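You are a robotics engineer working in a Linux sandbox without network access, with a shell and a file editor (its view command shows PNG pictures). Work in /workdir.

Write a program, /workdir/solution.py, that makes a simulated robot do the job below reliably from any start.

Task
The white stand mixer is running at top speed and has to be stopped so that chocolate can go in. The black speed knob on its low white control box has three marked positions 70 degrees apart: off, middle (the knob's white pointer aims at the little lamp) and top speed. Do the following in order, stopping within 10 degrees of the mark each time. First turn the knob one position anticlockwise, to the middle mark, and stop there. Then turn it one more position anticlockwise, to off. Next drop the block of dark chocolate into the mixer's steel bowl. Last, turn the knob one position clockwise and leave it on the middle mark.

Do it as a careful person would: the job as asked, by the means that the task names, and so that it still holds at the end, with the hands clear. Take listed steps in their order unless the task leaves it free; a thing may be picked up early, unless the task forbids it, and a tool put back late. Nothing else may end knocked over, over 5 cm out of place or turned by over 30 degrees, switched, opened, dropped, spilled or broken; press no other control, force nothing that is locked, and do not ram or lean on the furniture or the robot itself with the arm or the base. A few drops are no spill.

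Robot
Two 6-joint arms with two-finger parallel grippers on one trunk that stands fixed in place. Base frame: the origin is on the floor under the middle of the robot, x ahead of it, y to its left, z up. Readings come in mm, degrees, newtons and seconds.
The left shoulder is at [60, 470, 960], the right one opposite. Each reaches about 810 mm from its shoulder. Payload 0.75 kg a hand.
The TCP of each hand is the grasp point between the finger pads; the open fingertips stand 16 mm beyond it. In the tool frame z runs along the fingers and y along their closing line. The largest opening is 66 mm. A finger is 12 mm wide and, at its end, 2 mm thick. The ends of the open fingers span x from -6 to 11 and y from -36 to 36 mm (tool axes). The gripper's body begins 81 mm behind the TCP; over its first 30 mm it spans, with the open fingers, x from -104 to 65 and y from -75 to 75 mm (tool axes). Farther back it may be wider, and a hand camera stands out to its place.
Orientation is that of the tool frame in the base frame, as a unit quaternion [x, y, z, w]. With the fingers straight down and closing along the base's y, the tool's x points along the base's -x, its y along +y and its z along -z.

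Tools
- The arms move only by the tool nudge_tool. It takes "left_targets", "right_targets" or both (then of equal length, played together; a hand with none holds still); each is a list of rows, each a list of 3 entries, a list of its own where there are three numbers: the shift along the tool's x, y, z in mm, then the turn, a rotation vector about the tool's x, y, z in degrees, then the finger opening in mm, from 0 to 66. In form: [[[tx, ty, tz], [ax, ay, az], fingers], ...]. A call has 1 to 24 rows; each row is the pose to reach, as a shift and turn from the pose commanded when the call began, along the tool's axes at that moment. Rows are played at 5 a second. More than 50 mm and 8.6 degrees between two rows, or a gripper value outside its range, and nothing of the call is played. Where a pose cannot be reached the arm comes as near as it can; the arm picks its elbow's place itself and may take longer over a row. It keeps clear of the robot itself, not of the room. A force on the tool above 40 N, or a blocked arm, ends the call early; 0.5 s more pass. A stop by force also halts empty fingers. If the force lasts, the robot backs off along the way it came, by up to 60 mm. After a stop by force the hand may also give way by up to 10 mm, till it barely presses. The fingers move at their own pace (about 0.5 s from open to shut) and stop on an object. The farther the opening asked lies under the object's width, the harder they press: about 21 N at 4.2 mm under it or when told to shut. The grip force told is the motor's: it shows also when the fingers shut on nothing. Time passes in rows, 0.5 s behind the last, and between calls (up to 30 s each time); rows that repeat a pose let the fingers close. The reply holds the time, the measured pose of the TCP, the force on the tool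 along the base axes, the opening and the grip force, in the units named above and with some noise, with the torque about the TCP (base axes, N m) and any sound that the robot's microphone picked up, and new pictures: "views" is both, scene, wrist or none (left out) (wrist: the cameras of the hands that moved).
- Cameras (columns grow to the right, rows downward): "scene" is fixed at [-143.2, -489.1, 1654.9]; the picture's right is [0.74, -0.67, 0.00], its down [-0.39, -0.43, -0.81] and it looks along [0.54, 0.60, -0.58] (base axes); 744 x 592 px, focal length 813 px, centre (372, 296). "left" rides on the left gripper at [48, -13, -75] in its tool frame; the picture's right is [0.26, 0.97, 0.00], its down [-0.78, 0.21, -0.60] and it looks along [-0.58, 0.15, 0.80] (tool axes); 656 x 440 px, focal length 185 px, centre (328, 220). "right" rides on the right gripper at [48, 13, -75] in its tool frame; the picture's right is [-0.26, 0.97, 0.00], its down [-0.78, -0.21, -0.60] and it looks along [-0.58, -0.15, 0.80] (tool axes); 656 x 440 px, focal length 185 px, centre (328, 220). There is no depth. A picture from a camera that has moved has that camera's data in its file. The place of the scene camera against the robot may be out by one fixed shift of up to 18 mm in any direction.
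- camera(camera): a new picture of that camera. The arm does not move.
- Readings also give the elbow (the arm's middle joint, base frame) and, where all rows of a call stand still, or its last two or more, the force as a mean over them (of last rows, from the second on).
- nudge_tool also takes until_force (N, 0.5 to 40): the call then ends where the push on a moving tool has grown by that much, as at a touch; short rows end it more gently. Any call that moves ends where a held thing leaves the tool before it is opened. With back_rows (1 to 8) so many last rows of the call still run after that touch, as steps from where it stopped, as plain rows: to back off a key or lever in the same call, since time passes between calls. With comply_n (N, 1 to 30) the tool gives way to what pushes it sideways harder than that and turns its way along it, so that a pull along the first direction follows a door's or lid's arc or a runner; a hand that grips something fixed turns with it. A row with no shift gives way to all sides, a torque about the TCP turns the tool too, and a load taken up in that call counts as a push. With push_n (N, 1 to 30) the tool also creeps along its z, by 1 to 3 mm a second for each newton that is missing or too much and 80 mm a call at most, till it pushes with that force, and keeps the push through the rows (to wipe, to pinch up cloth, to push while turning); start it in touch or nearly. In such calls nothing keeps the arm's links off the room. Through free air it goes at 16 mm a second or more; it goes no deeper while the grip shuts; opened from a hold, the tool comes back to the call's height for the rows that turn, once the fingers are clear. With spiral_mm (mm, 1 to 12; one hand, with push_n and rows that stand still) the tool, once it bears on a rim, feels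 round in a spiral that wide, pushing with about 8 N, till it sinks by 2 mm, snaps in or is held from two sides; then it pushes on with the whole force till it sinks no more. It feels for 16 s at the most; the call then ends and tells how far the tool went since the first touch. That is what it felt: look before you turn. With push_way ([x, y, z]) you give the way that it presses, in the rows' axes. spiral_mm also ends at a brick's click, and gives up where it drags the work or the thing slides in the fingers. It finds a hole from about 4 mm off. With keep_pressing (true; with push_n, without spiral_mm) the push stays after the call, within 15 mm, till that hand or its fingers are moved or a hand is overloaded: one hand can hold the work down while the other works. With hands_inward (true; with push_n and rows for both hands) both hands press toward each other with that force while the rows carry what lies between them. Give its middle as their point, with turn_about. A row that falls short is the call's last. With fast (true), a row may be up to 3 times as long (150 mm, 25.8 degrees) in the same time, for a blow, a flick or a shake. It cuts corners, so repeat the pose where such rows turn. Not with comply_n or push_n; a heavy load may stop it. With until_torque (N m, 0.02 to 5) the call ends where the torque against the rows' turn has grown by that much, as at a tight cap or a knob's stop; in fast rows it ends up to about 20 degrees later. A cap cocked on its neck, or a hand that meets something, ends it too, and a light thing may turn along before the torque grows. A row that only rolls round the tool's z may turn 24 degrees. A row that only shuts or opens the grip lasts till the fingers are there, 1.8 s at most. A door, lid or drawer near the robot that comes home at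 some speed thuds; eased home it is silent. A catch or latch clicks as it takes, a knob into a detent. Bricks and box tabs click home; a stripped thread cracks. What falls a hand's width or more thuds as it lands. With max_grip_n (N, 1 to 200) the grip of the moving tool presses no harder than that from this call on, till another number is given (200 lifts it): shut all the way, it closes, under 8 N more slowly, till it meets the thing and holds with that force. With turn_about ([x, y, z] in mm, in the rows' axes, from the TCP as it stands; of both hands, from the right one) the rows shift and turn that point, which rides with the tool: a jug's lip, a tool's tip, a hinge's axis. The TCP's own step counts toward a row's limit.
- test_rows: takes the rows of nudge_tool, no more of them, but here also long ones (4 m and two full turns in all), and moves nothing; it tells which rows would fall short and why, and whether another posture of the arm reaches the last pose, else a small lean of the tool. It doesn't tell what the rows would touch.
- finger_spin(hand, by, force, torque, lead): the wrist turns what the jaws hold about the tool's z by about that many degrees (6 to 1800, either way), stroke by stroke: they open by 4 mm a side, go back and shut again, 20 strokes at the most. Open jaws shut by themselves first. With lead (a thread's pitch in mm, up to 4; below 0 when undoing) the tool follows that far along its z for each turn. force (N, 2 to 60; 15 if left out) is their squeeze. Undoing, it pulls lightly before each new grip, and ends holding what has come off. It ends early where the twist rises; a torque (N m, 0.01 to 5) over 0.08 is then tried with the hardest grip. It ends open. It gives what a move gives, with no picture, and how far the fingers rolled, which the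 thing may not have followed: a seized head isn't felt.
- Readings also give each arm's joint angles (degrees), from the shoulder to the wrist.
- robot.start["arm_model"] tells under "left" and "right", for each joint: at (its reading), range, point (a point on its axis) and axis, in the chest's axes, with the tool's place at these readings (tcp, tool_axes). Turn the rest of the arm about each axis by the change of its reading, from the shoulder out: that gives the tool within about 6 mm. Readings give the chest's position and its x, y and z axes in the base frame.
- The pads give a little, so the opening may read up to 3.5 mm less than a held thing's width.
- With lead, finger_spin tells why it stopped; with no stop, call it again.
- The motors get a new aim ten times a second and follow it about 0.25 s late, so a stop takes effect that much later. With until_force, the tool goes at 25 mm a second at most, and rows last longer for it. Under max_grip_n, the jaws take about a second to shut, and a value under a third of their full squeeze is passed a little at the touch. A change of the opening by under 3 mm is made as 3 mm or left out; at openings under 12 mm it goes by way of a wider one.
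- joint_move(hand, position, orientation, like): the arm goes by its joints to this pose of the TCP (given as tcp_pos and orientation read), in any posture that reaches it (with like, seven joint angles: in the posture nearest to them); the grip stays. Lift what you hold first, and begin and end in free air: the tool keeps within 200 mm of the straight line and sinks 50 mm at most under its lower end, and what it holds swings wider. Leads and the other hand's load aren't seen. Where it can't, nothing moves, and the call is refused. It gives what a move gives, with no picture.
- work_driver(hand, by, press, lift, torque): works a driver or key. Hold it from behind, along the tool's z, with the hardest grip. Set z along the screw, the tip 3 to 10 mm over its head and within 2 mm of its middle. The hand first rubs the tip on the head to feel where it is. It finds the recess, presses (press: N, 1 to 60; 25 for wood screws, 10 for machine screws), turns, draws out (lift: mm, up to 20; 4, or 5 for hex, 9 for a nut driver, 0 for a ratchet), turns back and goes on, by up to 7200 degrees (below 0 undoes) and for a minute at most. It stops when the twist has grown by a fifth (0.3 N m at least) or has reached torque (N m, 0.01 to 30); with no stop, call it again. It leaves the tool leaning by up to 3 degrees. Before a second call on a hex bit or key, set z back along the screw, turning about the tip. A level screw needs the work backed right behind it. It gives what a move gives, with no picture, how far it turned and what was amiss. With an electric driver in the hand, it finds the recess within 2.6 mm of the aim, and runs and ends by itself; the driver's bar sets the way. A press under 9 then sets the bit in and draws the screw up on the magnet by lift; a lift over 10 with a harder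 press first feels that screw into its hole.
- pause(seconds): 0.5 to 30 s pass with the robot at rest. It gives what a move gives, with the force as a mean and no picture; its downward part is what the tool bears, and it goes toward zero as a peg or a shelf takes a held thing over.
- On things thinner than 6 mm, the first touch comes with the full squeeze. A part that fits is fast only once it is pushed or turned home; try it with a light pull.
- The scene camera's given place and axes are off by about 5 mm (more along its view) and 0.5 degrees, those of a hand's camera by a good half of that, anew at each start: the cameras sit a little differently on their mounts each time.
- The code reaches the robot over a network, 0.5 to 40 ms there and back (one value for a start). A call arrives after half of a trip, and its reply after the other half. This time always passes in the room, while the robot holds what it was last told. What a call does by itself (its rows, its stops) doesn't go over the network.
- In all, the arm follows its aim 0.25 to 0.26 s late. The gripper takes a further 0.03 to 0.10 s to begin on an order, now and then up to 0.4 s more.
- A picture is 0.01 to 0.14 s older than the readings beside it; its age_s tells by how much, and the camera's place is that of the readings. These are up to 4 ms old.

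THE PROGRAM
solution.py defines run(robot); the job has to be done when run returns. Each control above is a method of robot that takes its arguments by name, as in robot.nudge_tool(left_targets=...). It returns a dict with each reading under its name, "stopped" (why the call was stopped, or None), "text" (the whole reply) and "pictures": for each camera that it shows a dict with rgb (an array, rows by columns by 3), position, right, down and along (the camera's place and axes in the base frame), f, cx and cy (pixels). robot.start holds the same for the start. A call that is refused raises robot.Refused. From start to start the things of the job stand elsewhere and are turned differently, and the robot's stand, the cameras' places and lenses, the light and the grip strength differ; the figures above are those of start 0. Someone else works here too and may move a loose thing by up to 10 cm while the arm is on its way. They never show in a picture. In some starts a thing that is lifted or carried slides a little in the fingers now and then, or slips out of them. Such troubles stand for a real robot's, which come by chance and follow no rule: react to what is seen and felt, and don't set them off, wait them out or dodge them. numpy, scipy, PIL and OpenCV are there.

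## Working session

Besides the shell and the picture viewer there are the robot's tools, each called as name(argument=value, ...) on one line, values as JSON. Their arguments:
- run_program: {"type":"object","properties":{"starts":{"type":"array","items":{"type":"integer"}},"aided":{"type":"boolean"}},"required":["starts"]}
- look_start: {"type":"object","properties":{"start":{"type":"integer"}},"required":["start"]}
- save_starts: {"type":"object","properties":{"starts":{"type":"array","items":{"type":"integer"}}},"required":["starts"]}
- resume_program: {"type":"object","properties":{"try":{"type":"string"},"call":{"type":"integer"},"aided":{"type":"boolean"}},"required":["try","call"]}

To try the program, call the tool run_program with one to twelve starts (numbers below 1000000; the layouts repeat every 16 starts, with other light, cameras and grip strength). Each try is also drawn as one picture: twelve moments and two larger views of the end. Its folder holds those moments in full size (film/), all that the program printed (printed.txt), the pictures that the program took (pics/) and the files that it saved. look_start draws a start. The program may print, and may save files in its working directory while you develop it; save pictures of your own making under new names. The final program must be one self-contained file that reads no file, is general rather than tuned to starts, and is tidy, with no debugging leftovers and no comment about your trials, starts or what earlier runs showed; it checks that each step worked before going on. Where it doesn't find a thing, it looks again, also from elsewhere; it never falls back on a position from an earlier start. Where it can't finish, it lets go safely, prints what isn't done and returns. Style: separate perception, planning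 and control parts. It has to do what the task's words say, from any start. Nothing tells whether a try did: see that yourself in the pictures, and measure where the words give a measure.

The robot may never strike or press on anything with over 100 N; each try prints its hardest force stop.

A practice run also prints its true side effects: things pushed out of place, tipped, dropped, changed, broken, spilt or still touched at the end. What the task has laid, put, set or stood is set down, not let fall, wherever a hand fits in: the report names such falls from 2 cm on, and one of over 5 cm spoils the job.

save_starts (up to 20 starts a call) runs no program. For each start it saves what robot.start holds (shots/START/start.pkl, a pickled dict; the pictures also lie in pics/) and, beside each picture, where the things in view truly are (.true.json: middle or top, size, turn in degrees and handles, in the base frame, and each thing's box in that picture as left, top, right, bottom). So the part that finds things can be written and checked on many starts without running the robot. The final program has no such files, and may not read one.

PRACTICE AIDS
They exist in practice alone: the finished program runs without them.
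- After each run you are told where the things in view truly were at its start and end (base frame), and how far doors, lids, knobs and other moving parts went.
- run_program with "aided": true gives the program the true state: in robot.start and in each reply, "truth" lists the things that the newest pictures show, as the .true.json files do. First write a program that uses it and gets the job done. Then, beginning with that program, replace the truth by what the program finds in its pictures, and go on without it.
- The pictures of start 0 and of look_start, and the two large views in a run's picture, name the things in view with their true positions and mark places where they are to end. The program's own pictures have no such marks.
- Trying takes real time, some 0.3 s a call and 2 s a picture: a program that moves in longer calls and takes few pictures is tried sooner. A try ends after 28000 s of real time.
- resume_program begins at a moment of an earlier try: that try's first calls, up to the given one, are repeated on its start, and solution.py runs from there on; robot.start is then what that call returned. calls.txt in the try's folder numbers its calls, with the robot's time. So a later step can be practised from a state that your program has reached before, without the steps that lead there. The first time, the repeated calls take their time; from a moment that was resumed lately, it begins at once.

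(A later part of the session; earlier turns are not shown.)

View /workdir/dev/m0.png

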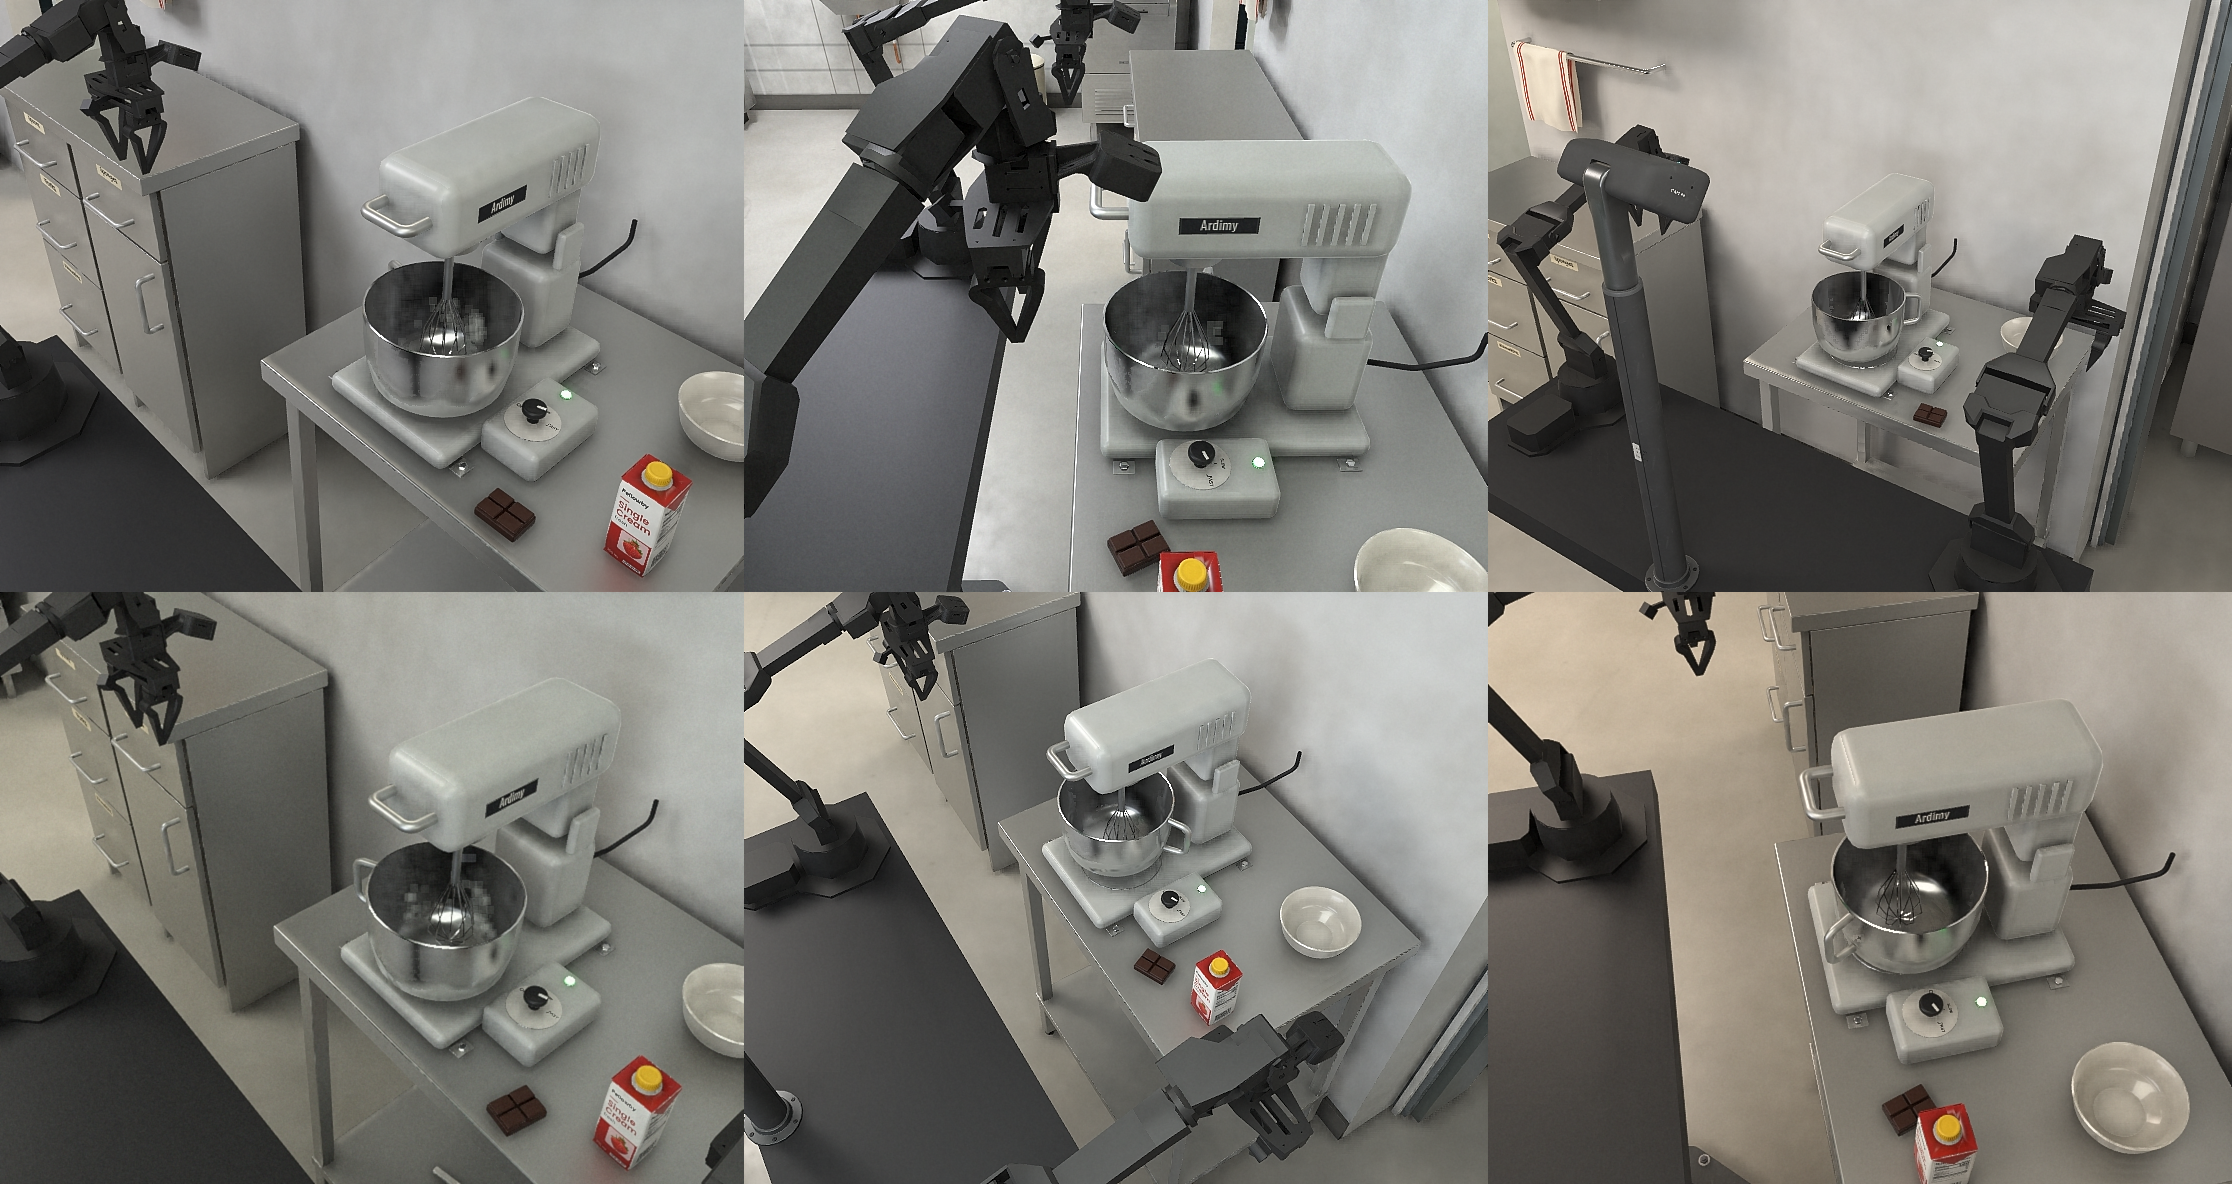

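View /workdir/dev/m1.png

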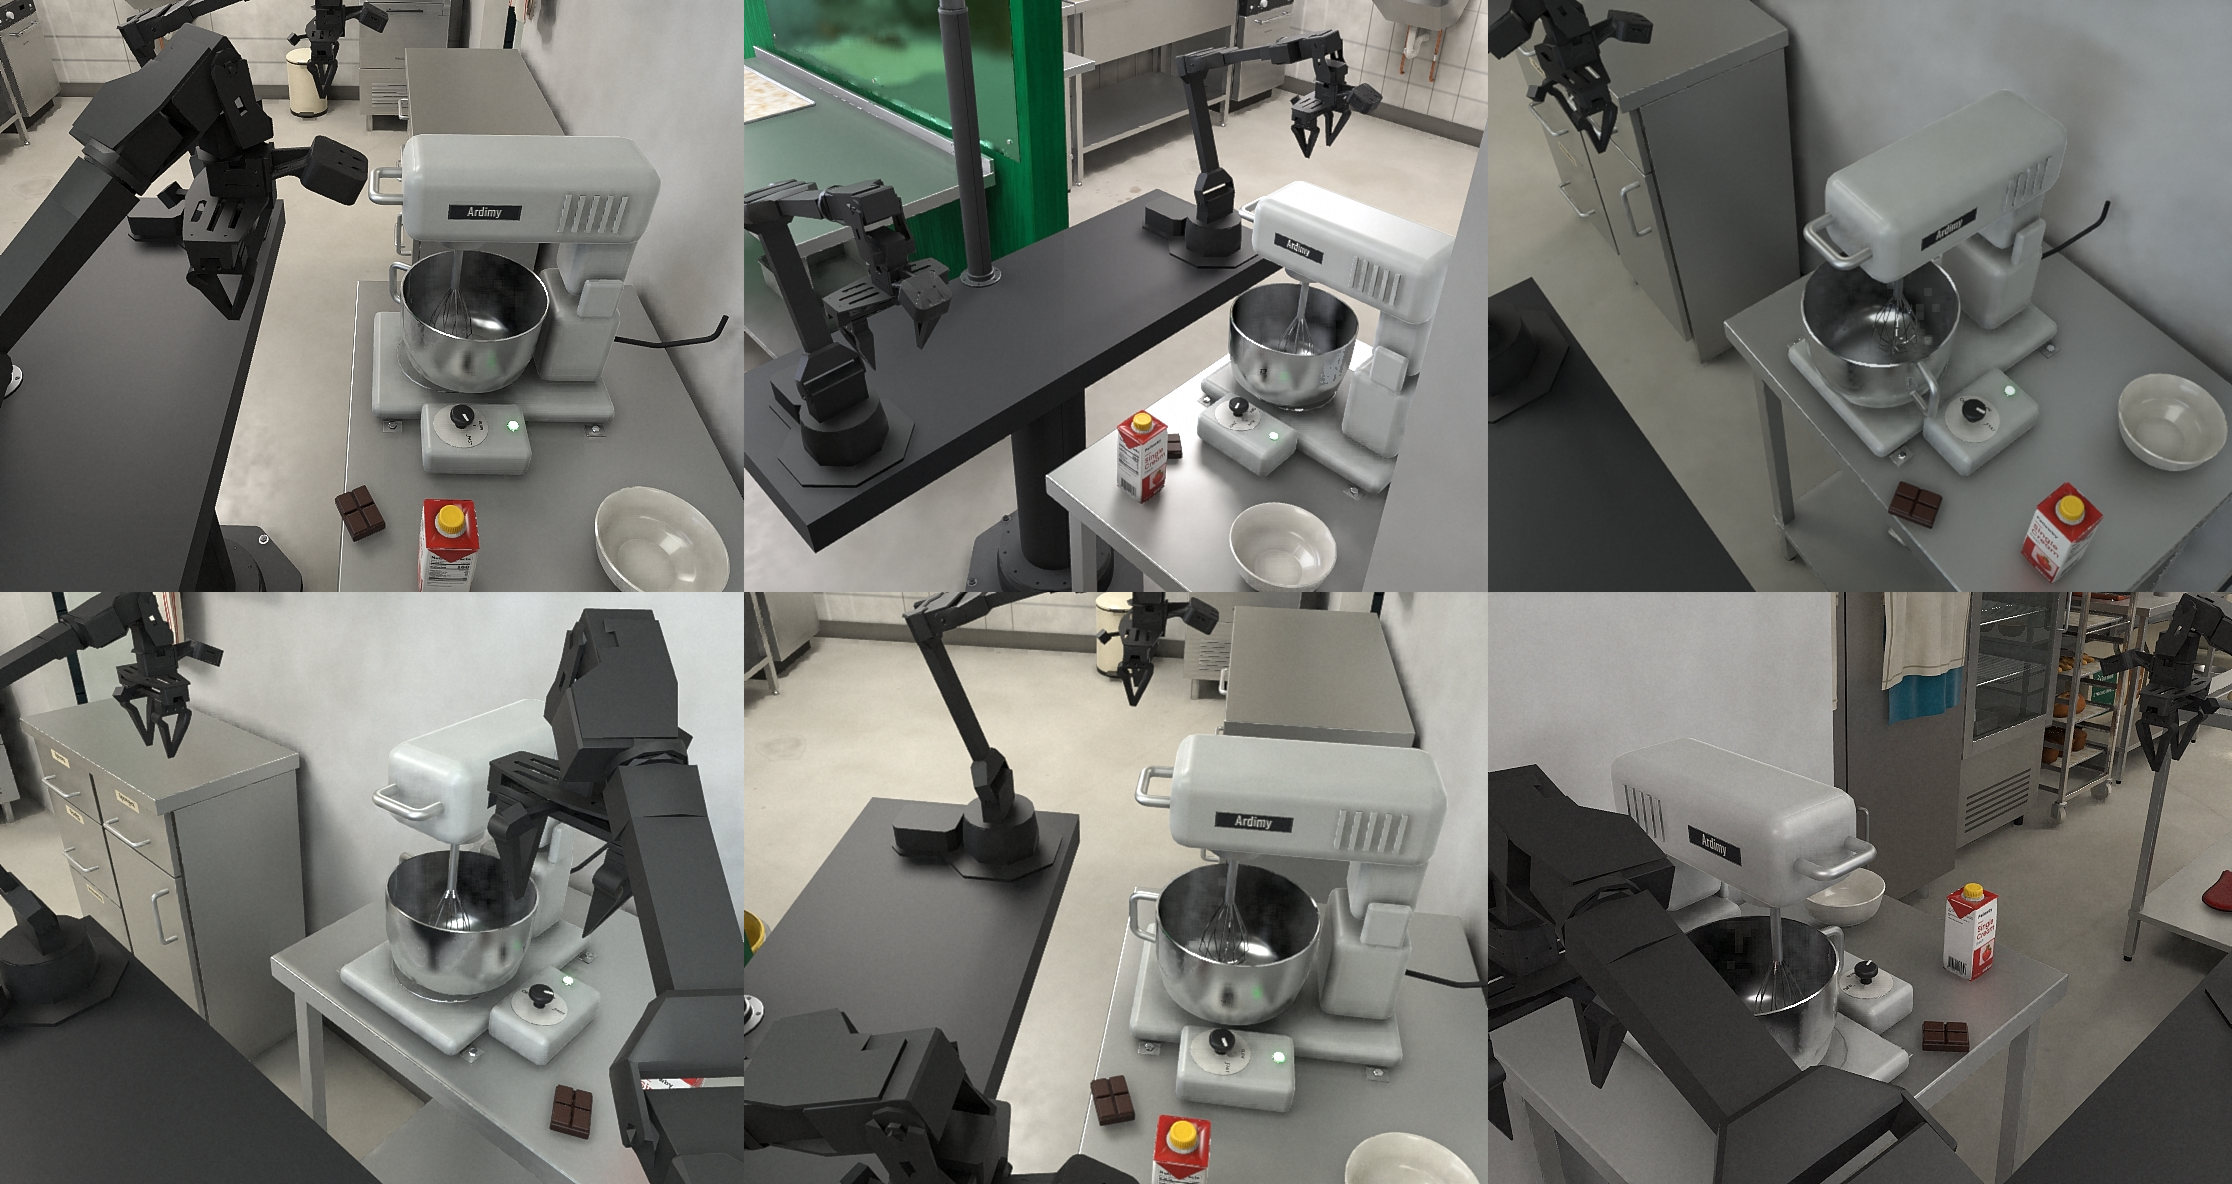

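View /workdir/dev/m2.png

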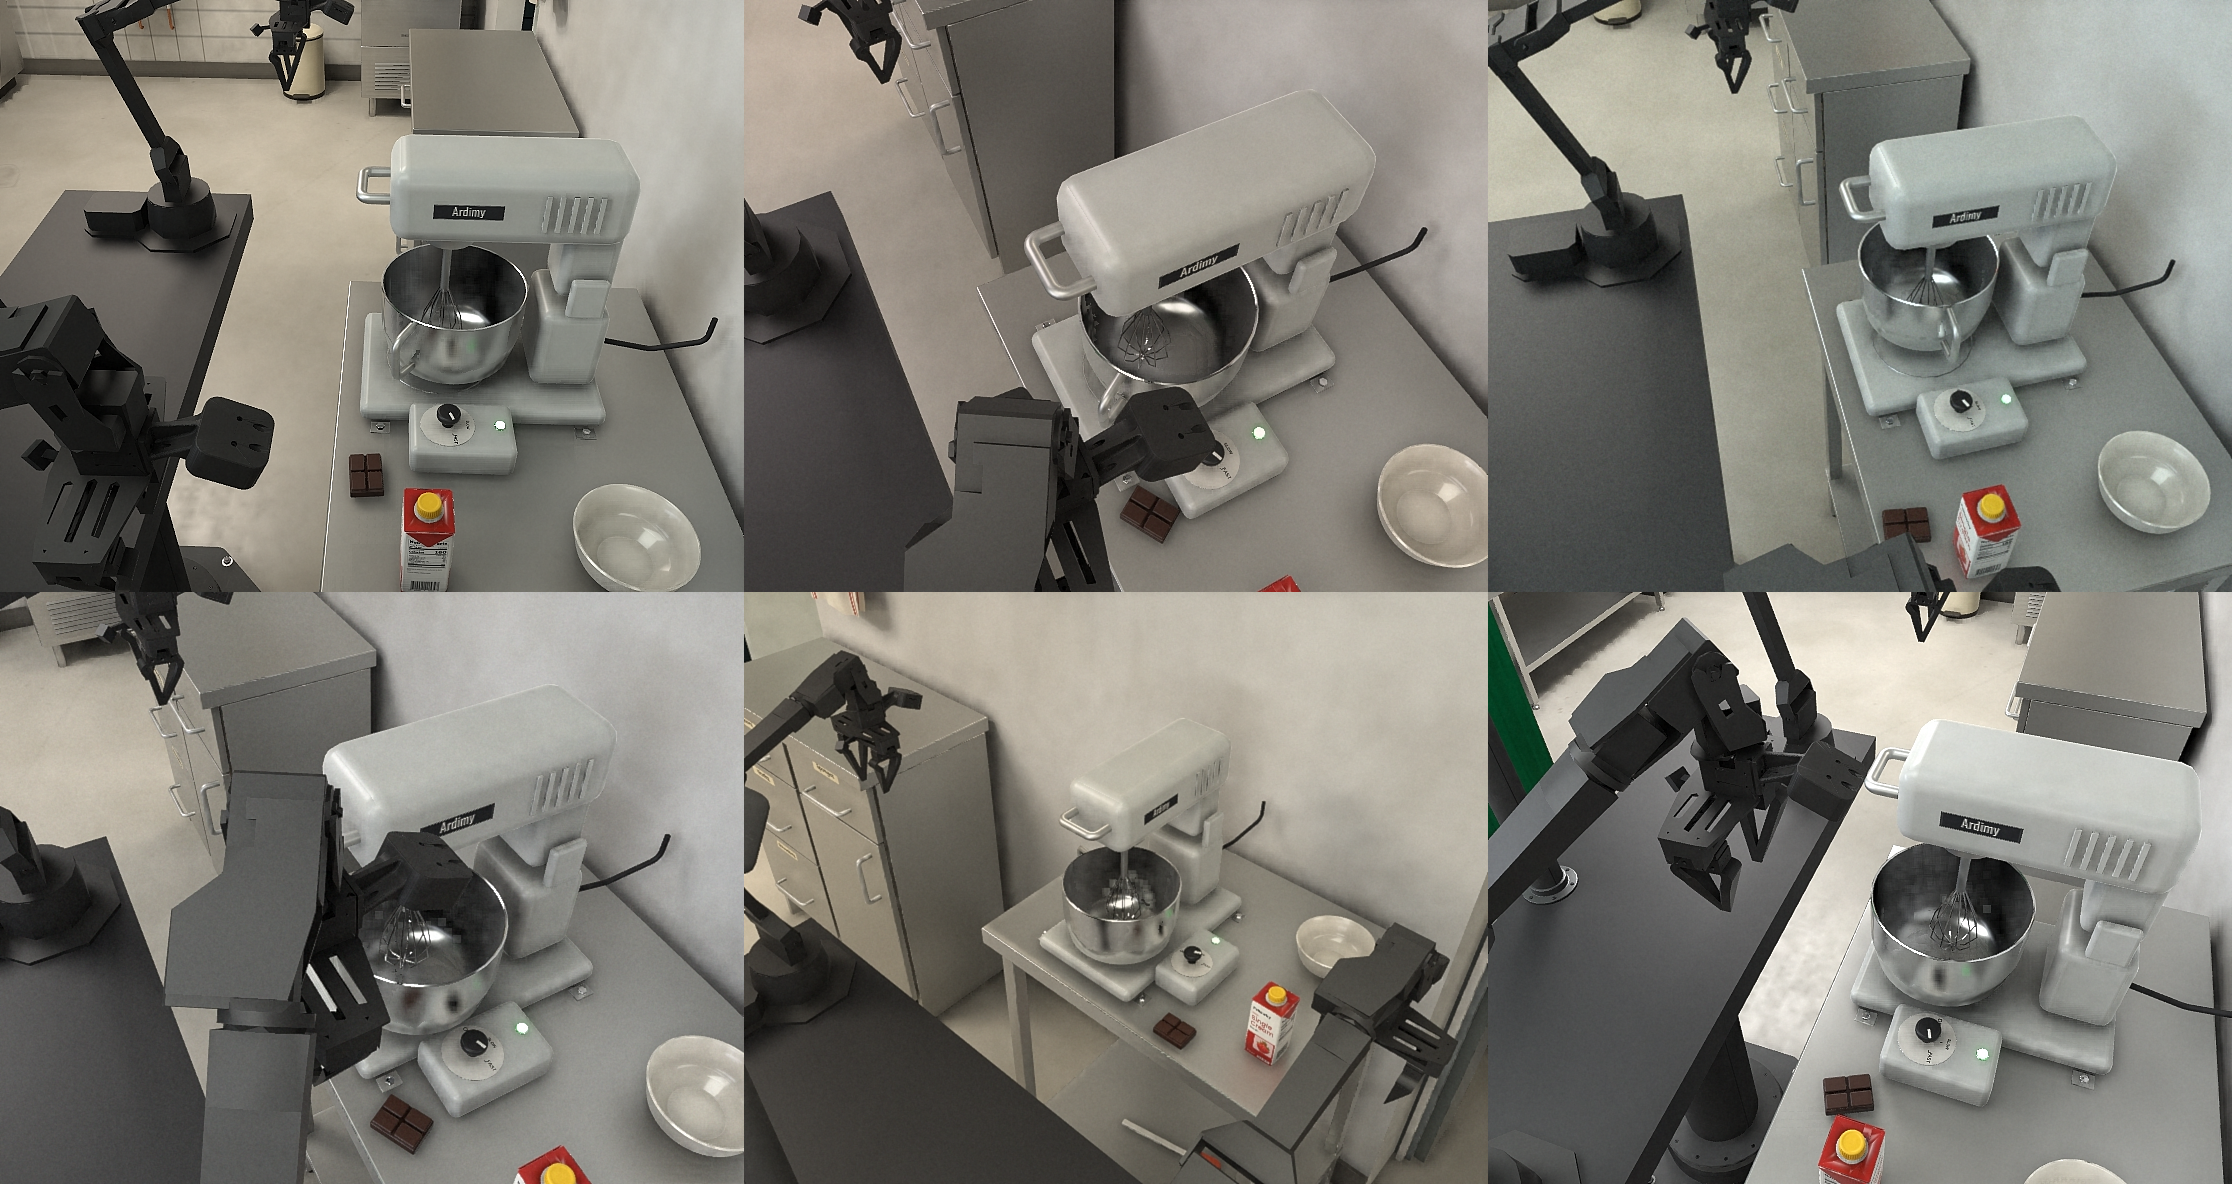

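```bash
cd /workdir; python3 -c "
import json,pickle
for i in range(20):
    t=json.load(open(f'shots/{i}/pics/000_scene.true.json'))['things']
    d=pickle.load(open(f'shots/{i}/start.pkl','rb'))
    s=d['pictures']['scene']
    print(i, s['position'], s['along'], s['f'], s['rgb'].shape, d['left_tcp_pos'], d['right_tcp_pos'], d['chest position'])
    for x in t: print('    ',x['name'],x['centre'],x.get('size'),x.get('yaw'),x.get('now'),x.get('foot_top_z'),x.get('handles'))
"
```

```text
0 [-143.2 -489.1 1654.9] [ 0.543   0.6049 -0.5825] 813.3 (592, 744, 3) [300.1, 470.1, 1158.2] [300.3, -470.3, 1157.9] [-0.2, -0.0, 959.9]
     cream mixer speed dial [520.0, -75.0, 928.0] None None 140.0 None [[520.0, -75.0, 932.0]]
     chocolate block [409.0, -128.0, 868.0] [60.0, 44.0, 17.0] -89.0 None [860.0, 877.0] None
     cream mixer bowl [504.0, 93.0, 958.0] [254.0, 208.0, 135.0] -106.0 None [890.0, 1025.0] [[537.0, 207.0, 978.0]]
     lid [485.0, -260.0, 991.0] [27.0, 27.0, 11.0] -90.0 None [985.0, 996.0] None
     single cream carton [485.0, -260.0, 926.0] [57.0, 57.0, 133.0] -90.0 None [860.0, 993.0] None
1 [ 358.  -622.9 1546.5] [ 0.011   0.7954 -0.606 ] 648.4 (592, 744, 3) [300.7, 469.7, 1158.4] [292.2, -200.9, 1212.7] [0.0, 0.0, 959.9]
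     cream mixer speed dial [470.0, -125.0, 928.0] None None 140.0 None [[470.0, -125.0, 932.0]]
     chocolate block [394.0, -206.0, 868.0] [60.0, 44.0, 17.0] 25.0 None [860.0, 877.0] None
     cream mixer bowl [466.0, 36.0, 958.0] [254.0, 208.0, 135.0] -111.0 None [890.0, 1025.0] [[508.0, 146.0, 978.0]]
     lid [435.0, -310.0, 991.0] [27.0, 27.0, 11.0] -90.0 None [985.0, 996.0] None
     single cream carton [435.0, -310.0, 926.0] [57.0, 57.0, 133.0] -90.0 None [860.0, 993.0] None
     cream mixer head [551.0, 30.0, 1169.0] None None -0.0 None [[349.0, 30.0, 1185.0]]
     cream mixer whisk [465.0, 30.0, 962.0] None None 10314.2 None None
2 [-831.5 -745.  1966.7] [ 0.7312  0.4418 -0.5198] 813.3 (592, 744, 3) [300.2, 470.1, 1158.1] [300.2, -469.6, 1158.1] [-0.2, 0.0, 960.0]
     cream mixer speed dial [470.0, -125.0, 928.0] None None 140.0 None [[470.0, -125.0, 932.0]]
     chocolate block [358.0, -197.0, 868.0] [60.0, 44.0, 17.0] -84.0 None [860.0, 877.0] None
     cream mixer bowl [482.0, 27.0, 958.0] [254.0, 208.0, 135.0] 130.0 None [890.0, 1025.0] [[559.0, -63.0, 978.0]]
     single cream carton [435.0, -310.0, 926.0] [57.0, 57.0, 133.0] -90.0 None [860.0, 993.0] None
3 [ -79.3 -478.7 1728.7] [ 0.4695  0.5829 -0.6632] 813.3 (592, 744, 3) [300.3, 470.5, 1158.0] [300.3, -469.7, 1158.1] [-0.2, -0.1, 960.1]
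     cream mixer speed dial [520.0, -75.0, 928.0] None None 140.0 None [[520.0, -75.0, 932.0]]
     chocolate block [415.0, -152.0, 868.0] [60.0, 44.0, 17.0] 170.0 None [860.0, 877.0] None
     cream mixer bowl [485.0, 95.0, 958.0] [254.0, 208.0, 135.0] -73.0 None [890.0, 1025.0] [[452.0, 208.0, 978.0]]
     lid [485.0, -260.0, 991.0] [27.0, 27.0, 11.0] -90.0 None [985.0, 996.0] None
     single cream carton [485.0, -260.0, 926.0] [57.0, 57.0, 133.0] -90.0 None [860.0, 993.0] None
4 [ -15.7 -697.7 2071.9] [ 0.3232  0.5256 -0.7869] 812.7 (592, 744, 3) [300.1, 469.8, 1158.2] [300.4, -470.2, 1158.2] [0.2, 0.1, 960.1]
     cream mixer speed dial [520.0, -25.0, 928.0] None None 140.0 None [[520.0, -25.0, 932.0]]
     chocolate block [445.0, -95.0, 868.0] [60.0, 44.0, 17.0] -66.0 None [860.0, 877.0] None
     cream mixer bowl [532.0, 137.0, 958.0] [254.0, 208.0, 135.0] 122.0 None [890.0, 1025.0] [[595.0, 37.0, 978.0]]
     lid [485.0, -210.0, 991.0] [27.0, 27.0, 11.0] -90.0 None [985.0, 996.0] None
     single cream carton [485.0, -210.0, 926.0] [57.0, 57.0, 133.0] -90.0 None [860.0, 993.0] None
     cream mixer whisk [515.0, 130.0, 962.0] None None 9889.7 None None
5 [ 325.7 -527.1 1859.5] [ 0.1296  0.6064 -0.7845] 813.3 (592, 744, 3) [300.3, 470.3, 1158.4] [300.8, -469.7, 1158.0] [-0.0, 0.1, 960.1]
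     cream mixer speed dial [520.0, -25.0, 928.0] None None 140.0 None [[520.0, -25.0, 932.0]]
     chocolate block [468.0, -131.0, 868.0] [60.0, 44.0, 17.0] 17.0 None [860.0, 877.0] None
     cream mixer bowl [506.0, 115.0, 958.0] [254.0, 208.0, 135.0] 29.0 None [890.0, 1025.0] [[403.0, 57.0, 978.0]]
     lid [485.0, -210.0, 991.0] [27.0, 27.0, 11.0] -90.0 None [985.0, 996.0] None
     single cream carton [485.0, -210.0, 926.0] [57.0, 57.0, 133.0] -90.0 None [860.0, 993.0] None
     cream mixer whisk [515.0, 130.0, 962.0] None None 9889.7 None None
6 [ 405.7 -643.3 1553.4] [-0.0124  0.779  -0.627 ] 599.2 (592, 744, 3) [300.5, 469.6, 1158.1] [284.5, -211.5, 1212.9] [0.0, -0.0, 959.9]
     cream mixer speed dial [520.0, -125.0, 928.0] None None 140.0 None [[520.0, -125.0, 932.0]]
     chocolate block [388.0, -230.0, 868.0] [60.0, 44.0, 17.0] -63.0 None [860.0, 877.0] None
     cream mixer bowl [524.0, 35.0, 958.0] [254.0, 208.0, 135.0] -37.0 None [890.0, 1025.0] [[429.0, 106.0, 978.0]]
     lid [485.0, -310.0, 991.0] [27.0, 27.0, 11.0] -90.0 None [985.0, 996.0] None
     single cream carton [485.0, -310.0, 926.0] [57.0, 57.0, 133.0] -90.0 None [860.0, 993.0] None
     cream mixer head [601.0, 30.0, 1169.0] None None -0.0 None [[399.0, 30.0, 1185.0]]
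     cream mixer whisk [515.0, 30.0, 962.0] None None 10271.8 None None
7 [1082.7 -850.6 1789.6] [-0.6028  0.5818 -0.546 ] 813.3 (592, 744, 3) [300.1, 469.9, 1158.3] [300.9, -469.7, 1158.3] [-0.1, 0.1, 959.7]
     cream mixer speed dial [520.0, -25.0, 928.0] None None 140.0 None [[520.0, -25.0, 932.0]]
     chocolate block [455.0, -129.0, 868.0] [60.0, 44.0, 17.0] -132.0 None [860.0, 877.0] None
     cream mixer bowl [498.0, 141.0, 958.0] [254.0, 208.0, 135.0] -63.0 None [890.0, 1025.0] [[443.0, 246.0, 978.0]]
     lid [485.0, -210.0, 991.0] [27.0, 27.0, 11.0] -90.0 None [985.0, 996.0] None
     single cream carton [485.0, -210.0, 926.0] [57.0, 57.0, 133.0] -90.0 None [860.0, 993.0] None
     cream mixer whisk [515.0, 130.0, 962.0] None None 9889.7 None None
8 [  39.  -432.3 1832.8] [ 0.398   0.5065 -0.7649] 813.3 (592, 744, 3) [300.4, 470.3, 1158.1] [300.5, -470.2, 1158.2] [-0.1, 0.0, 960.2]
     cream mixer speed dial [520.0, -75.0, 928.0] None None 140.0 None [[520.0, -75.0, 932.0]]
     chocolate block [396.0, -107.0, 868.0] [60.0, 44.0, 17.0] -60.0 None [860.0, 877.0] None
     cream mixer bowl [485.0, 62.0, 958.0] [254.0, 208.0, 135.0] 79.0 None [890.0, 1025.0] [[463.0, -55.0, 978.0]]
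     lid [485.0, -260.0, 991.0] [27.0, 27.0, 11.0] -90.0 None [985.0, 996.0] None
     single cream carton [485.0, -260.0, 926.0] [57.0, 57.0, 133.0] -90.0 None [860.0, 993.0] None
9 [-152.5 -445.9 1525.2] [ 0.5891  0.6048 -0.5358] 666.9 (592, 744, 3) [300.5, 470.0, 1158.6] [277.3, -221.2, 1212.9] [-0.2, -0.0, 960.0]
     cream mixer speed dial [470.0, -125.0, 928.0] None None 140.0 None [[470.0, -125.0, 932.0]]
     chocolate block [388.0, -232.0, 868.0] [60.0, 44.0, 17.0] -154.0 None [860.0, 877.0] None
     cream mixer bowl [481.0, 44.0, 958.0] [254.0, 208.0, 135.0] -103.0 None [890.0, 1025.0] [[507.0, 159.0, 978.0]]
     lid [435.0, -310.0, 991.0] [27.0, 27.0, 11.0] -90.0 None [985.0, 996.0] None
     single cream carton [435.0, -310.0, 926.0] [57.0, 57.0, 133.0] -90.0 None [860.0, 993.0] None
     cream mixer head [551.0, 30.0, 1169.0] None None -0.0 None [[349.0, 30.0, 1185.0]]
     cream mixer whisk [465.0, 30.0, 962.0] None None 10201.0 None None
10 [ 440.8 -702.2 1672.4] [-0.1193  0.7827 -0.6109] 813.3 (592, 744, 3) [300.8, 469.6, 1158.5] [300.5, -470.2, 1158.1] [0.1, 0.1, 960.0]
     cream mixer speed dial [470.0, -25.0, 928.0] None None 140.0 None [[470.0, -25.0, 932.0]]
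     chocolate block [345.0, -83.0, 868.0] [60.0, 44.0, 17.0] -69.0 None [860.0, 877.0] None
     cream mixer bowl [454.0, 115.0, 958.0] [254.0, 208.0, 135.0] -14.0 None [890.0, 1025.0] [[339.0, 144.0, 978.0]]
     lid [435.0, -210.0, 991.0] [27.0, 27.0, 11.0] -90.0 None [985.0, 996.0] None
     single cream carton [435.0, -210.0, 926.0] [57.0, 57.0, 133.0] -90.0 None [860.0, 993.0] None
     cream mixer head [551.0, 130.0, 1169.0] None None -0.0 None [[349.0, 130.0, 1185.0]]
     cream mixer whisk [465.0, 130.0, 962.0] None None 9889.7 None None
11 [-134.5  634.3 1541.8] [ 0.6004 -0.6462 -0.4712] 805.7 (592, 744, 3) [300.6, 469.9, 1157.7] [300.5, -470.0, 1158.3] [0.1, -0.1, 960.0]
     cream mixer speed dial [470.0, -25.0, 928.0] None None 140.0 None [[470.0, -25.0, 932.0]]
     chocolate block [354.0, -51.0, 868.0] [60.0, 44.0, 17.0] 40.0 None [860.0, 877.0] None
     cream mixer bowl [485.0, 134.0, 958.0] [254.0, 208.0, 135.0] 87.0 None [890.0, 1025.0] [[479.0, 16.0, 978.0]]
     lid [435.0, -210.0, 991.0] [27.0, 27.0, 11.0] -90.0 None [985.0, 996.0] None
     single cream carton [435.0, -210.0, 926.0] [57.0, 57.0, 133.0] -90.0 None [860.0, 993.0] None
     cream mixer head [551.0, 130.0, 1169.0] None None -0.0 None [[349.0, 130.0, 1185.0]]
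     cream mixer whisk [465.0, 130.0, 962.0] None None 9889.7 None None
12 [ 479.2 -768.5 1635.1] [-0.0278  0.7859 -0.6177] 706.3 (592, 744, 3) [300.6, 470.1, 1158.1] [300.7, -470.4, 1158.0] [-0.0, 0.0, 960.0]
     cream mixer speed dial [570.0, -125.0, 928.0] None None 140.0 None [[570.0, -125.0, 932.0]]
     chocolate block [463.0, -178.0, 868.0] [60.0, 44.0, 17.0] 95.0 None [860.0, 877.0] None
     cream mixer bowl [566.0, 20.0, 958.0] [254.0, 208.0, 135.0] 55.0 None [890.0, 1025.0] [[498.0, -76.0, 978.0]]
     lid [535.0, -310.0, 991.0] [27.0, 27.0, 11.0] -90.0 None [985.0, 996.0] None
     single cream carton [535.0, -310.0, 926.0] [57.0, 57.0, 133.0] -90.0 None [860.0, 993.0] None
13 [ 236.9 -298.6 1752.6] [ 0.2364  0.4755 -0.8474] 737.5 (592, 744, 3) [300.9, 470.1, 1157.9] [246.6, -153.0, 1212.4] [0.1, 0.0, 960.2]
     cream mixer speed dial [470.0, -75.0, 928.0] None None 140.0 None [[470.0, -75.0, 932.0]]
     chocolate block [385.0, -91.0, 868.0] [60.0, 44.0, 17.0] -58.0 None [860.0, 877.0] None
     cream mixer bowl [472.0, 65.0, 958.0] [254.0, 208.0, 135.0] 32.0 None [890.0, 1025.0] [[371.0, 3.0, 978.0]]
     lid [435.0, -260.0, 991.0] [27.0, 27.0, 11.0] -90.0 None [985.0, 996.0] None
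     single cream carton [435.0, -260.0, 926.0] [57.0, 57.0, 133.0] -90.0 None [860.0, 993.0] None
     cream mixer head [551.0, 80.0, 1169.0] None None -0.0 None [[349.0, 80.0, 1185.0]]
     cream mixer whisk [465.0, 80.0, 962.0] None None 10328.4 None None
14 [ 232.2 -609.8 1771. ] [ 0.1748  0.6674 -0.7239] 726.2 (592, 744, 3) [300.5, 470.0, 1158.0] [300.1, -469.8, 1158.0] [-0.0, 0.1, 959.8]
     cream mixer speed dial [520.0, -75.0, 928.0] None None 140.0 None [[520.0, -75.0, 932.0]]
     chocolate block [406.0, -203.0, 868.0] [60.0, 44.0, 17.0] -9.0 None [860.0, 877.0] None
     cream mixer bowl [529.0, 100.0, 958.0] [254.0, 208.0, 135.0] 89.0 None [890.0, 1025.0] [[527.0, -18.0, 978.0]]
     lid [485.0, -260.0, 991.0] [27.0, 27.0, 11.0] -90.0 None [985.0, 996.0] None
     single cream carton [485.0, -260.0, 926.0] [57.0, 57.0, 133.0] -90.0 None [860.0, 993.0] None
15 [ 156.6 -416.5 1635.9] [ 0.3166  0.623  -0.7153] 709.3 (592, 744, 3) [300.5, 469.7, 1157.6] [247.8, -151.4, 1211.9] [0.1, 0.1, 960.1]
     cream mixer speed dial [470.0, -75.0, 928.0] None None 140.0 None [[470.0, -75.0, 932.0]]
     chocolate block [366.0, -96.0, 868.0] [60.0, 44.0, 17.0] -62.0 None [860.0, 877.0] None
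     cream mixer bowl [449.0, 71.0, 958.0] [254.0, 208.0, 135.0] -47.0 None [890.0, 1026.0] [[368.0, 157.0, 978.0]]
     lid [435.0, -260.0, 991.0] [27.0, 27.0, 11.0] -90.0 None [985.0, 996.0] None
     single cream carton [435.0, -260.0, 926.0] [57.0, 57.0, 133.0] -90.0 None [860.0, 993.0] None
     cream mixer head [551.0, 80.0, 1169.0] None None -0.0 None [[349.0, 80.0, 1185.0]]
     cream mixer whisk [465.0, 80.0, 962.0] None None 10328.4 None None
16 [-319.6 -641.8 1923.8] [ 0.572   0.5053 -0.6461] 813.3 (592, 744, 3) [300.2, 470.5, 1158.3] [300.4, -469.9, 1158.1] [0.1, 0.0, 960.1]
     cream mixer speed dial [520.0, -75.0, 928.0] None None 140.0 None [[520.0, -75.0, 932.0]]
     chocolate block [409.0, -128.0, 868.0] [60.0, 44.0, 17.0] -89.0 None [860.0, 877.0] None
     cream mixer bowl [504.0, 93.0, 958.0] [254.0, 208.0, 135.0] -106.0 None [890.0, 1025.0] [[537.0, 207.0, 978.0]]
     lid [485.0, -260.0, 991.0] [27.0, 27.0, 11.0] -90.0 None [985.0, 996.0] None
     single cream carton [485.0, -260.0, 926.0] [57.0, 57.0, 133.0] -90.0 None [860.0, 993.0] None
17 [ 522.9 -549.2 1633.9] [-0.2236  0.6547 -0.7221] 645.8 (592, 744, 3) [300.6, 469.7, 1158.2] [292.7, -200.4, 1213.1] [-0.1, -0.0, 959.9]
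     cream mixer speed dial [470.0, -125.0, 928.0] None None 140.0 None [[470.0, -125.0, 932.0]]
     chocolate block [394.0, -206.0, 868.0] [60.0, 44.0, 17.0] 25.0 None [860.0, 877.0] None
     cream mixer bowl [466.0, 36.0, 958.0] [254.0, 208.0, 135.0] -111.0 None [890.0, 1025.0] [[508.0, 146.0, 978.0]]
     lid [435.0, -310.0, 991.0] [27.0, 27.0, 11.0] -90.0 None [985.0, 996.0] None
     single cream carton [435.0, -310.0, 926.0] [57.0, 57.0, 133.0] -90.0 None [860.0, 993.0] None
     cream mixer head [551.0, 30.0, 1169.0] None None -0.0 None [[349.0, 30.0, 1185.0]]
     cream mixer whisk [465.0, 30.0, 962.0] None None 10314.2 None None
18 [ 398.  -895.5 1750.9] [ 0.0316  0.79   -0.6123] 813.3 (592, 744, 3) [300.4, 469.9, 1158.3] [299.7, -188.7, 1211.8] [0.0, -0.1, 959.9]
     cream mixer speed dial [470.0, -125.0, 928.0] None None 140.0 None [[470.0, -125.0, 932.0]]
     chocolate block [358.0, -197.0, 868.0] [60.0, 44.0, 17.0] -84.0 None [860.0, 877.0] None
     cream mixer bowl [482.0, 27.0, 958.0] [254.0, 208.0, 135.0] 130.0 None [890.0, 1025.0] [[559.0, -63.0, 978.0]]
     lid [435.0, -310.0, 991.0] [27.0, 27.0, 11.0] -90.0 None [985.0, 996.0] None
     cream mixer head [551.0, 30.0, 1169.0] None None -0.0 None [[349.0, 30.0, 1185.0]]
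     single cream carton [435.0, -310.0, 926.0] [57.0, 57.0, 133.0] -90.0 None [860.0, 993.0] None
     cream mixer whisk [465.0, 30.0, 962.0] None None 10356.7 None None
19 [ 222.9 -646.1 1734.7] [ 0.187   0.7088 -0.6802] 813.3 (592, 744, 3) [300.4, 470.4, 1158.2] [300.4, -470.0, 1157.9] [-0.2, -0.1, 959.9]
     cream mixer speed dial [520.0, -75.0, 928.0] None None 140.0 None [[520.0, -75.0, 932.0]]
     chocolate block [415.0, -152.0, 868.0] [60.0, 44.0, 17.0] 170.0 None [860.0, 877.0] None
     cream mixer bowl [485.0, 95.0, 958.0] [254.0, 208.0, 135.0] -73.0 None [890.0, 1025.0] [[452.0, 208.0, 978.0]]
     lid [485.0, -260.0, 991.0] [27.0, 27.0, 11.0] -90.0 None [985.0, 996.0] None
     single cream carton [485.0, -260.0, 926.0] [57.0, 57.0, 133.0] -90.0 None [860.0, 993.0] None
```

```bash
cd /workdir; cat > dev/util.py <<'E'
import json,pickle,numpy as np,cv2
from PIL import Image
def start(i): return pickle.load(open(f'/workdir/shots/{i}/start.pkl','rb'))
def truth(i,cam='scene'): return {t['name']:t for t in json.load(open(f'/workdir/shots/{i}/pics/000_{cam}.true.json'))['things']}
def proj(c,P):
    P=np.asarray(P,float); d=P-np.array(c['position'])
    z=d@np.array(c['along'])
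    return np.stack([c['cx']+c['f']*(d@np.array(c['right']))/z,c['cy']+c['f']*(d@np.array(c['down']))/z],-1)
def ray(c,uv):
    uv=np.asarray(uv,float)
    d=np.array(c['along'])+((uv[...,0:1]-c['cx'])*np.array(c['right'])+(uv[...,1:2]-c['cy'])*np.array(c['down']))/c['f']
    return d/np.linalg.norm(d,axis=-1,keepdims=True)
def onz(c,uv,z):
    d=ray(c,uv); p=np.array(c['position'])
    return p+d*((z-p[2])/d[...,2:3])
def crop(rgb,cx,cy,w,h,s,interp=cv2.INTER_CUBIC):
    M=np.array([[s,0,-(cx-w/2)*s],[0,s,-(cy-h/2)*s]],float)
    return cv2.warpAffine(rgb,M,(int(w*s),int(h*s)),flags=interp)
def tile(ims,n):
    h=max(i.shape[0] for i in ims); w=max(i.shape[1] for i in ims)
    R=(len(ims)+n-1)//n
    o=np.zeros((R*h,n*w,3),np.uint8)
    for k,i in enumerate(ims):
        if i.ndim==2: i=np.dstack([i]*3)
        o[(k//n)*h:(k//n)*h+i.shape[0],(k%n)*w:(k%n)*w+i.shape[1]]=i
    return o
def save(a,p): Image.fromarray(a).save(p)
E
cd dev; python3 -c "
from util import *
ims=[]
for i in [0,1,5,7,10,11,15,17]:
    c=start(i)['pictures']['scene']; b=truth(i)['cream mixer speed dial']['box']
    ims.append(crop(c['rgb'],(b[0]+b[2])/2+10,(b[1]+b[3])/2+10,130,110,3.6))
save(tile(ims,4),'a.png')
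for i in range(20):
    c=start(i)['pictures']['scene']; t=truth(i)['cream mixer speed dial']; b=t['box']
    print(i,b,proj(c,t['centre']).round(1), np.round([(b[0]+b[2])/2,(b[1]+b[3])/2]-proj(c,t['centre']),1))
"
```

```text
0 [522, 398, 548, 424] [542.6 416.6] [-7.6 -5.6]
1 [444, 441, 471, 468] [460.3 455. ] [-2.8 -0.5]
2 [430, 347, 445, 362] [437.6 361.3] [-0.1 -6.8]
3 [523, 393, 549, 419] [537.7 405.8] [-1.7  0.2]
4 [417, 299, 435, 317] [431.2 315.5] [-5.2 -7.5]
5 [431, 401, 456, 425] [437.2 419.1] [ 6.3 -6.1]
6 [450, 404, 475, 429] [464.4 419.3] [-1.9 -2.8]
7 [485, 397, 505, 417] [500.2 414.3] [-5.2 -7.3]
8 [474, 399, 498, 423] [492.3 403.5] [-6.3  7.5]
9 [529, 392, 554, 417] [540.1 408.3] [ 1.4 -3.8]
10 [465, 436, 492, 463] [480.5 447.7] [-2.   1.8]
11 [366, 368, 390, 393] [376.4 385.6] [ 1.6 -5.1]
12 [437, 404, 461, 428] [457.3 416.8] [-8.3 -0.8]
13 [457, 440, 481, 467] [465.6 450.6] [3.4 2.9]
14 [461, 390, 485, 413] [474.  406.1] [-1.  -4.6]
15 [460, 437, 489, 465] [480.1 448. ] [-5.6  3. ]
16 [439, 354, 458, 372] [447.6 360. ] [0.9 3. ]
17 [427, 425, 454, 451] [442.3 446.4] [-1.8 -8.4]
18 [376, 412, 400, 436] [402.  425.5] [-14.   -1.5]
19 [473, 408, 499, 434] [486.1 428.3] [-0.1 -7.3]
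```

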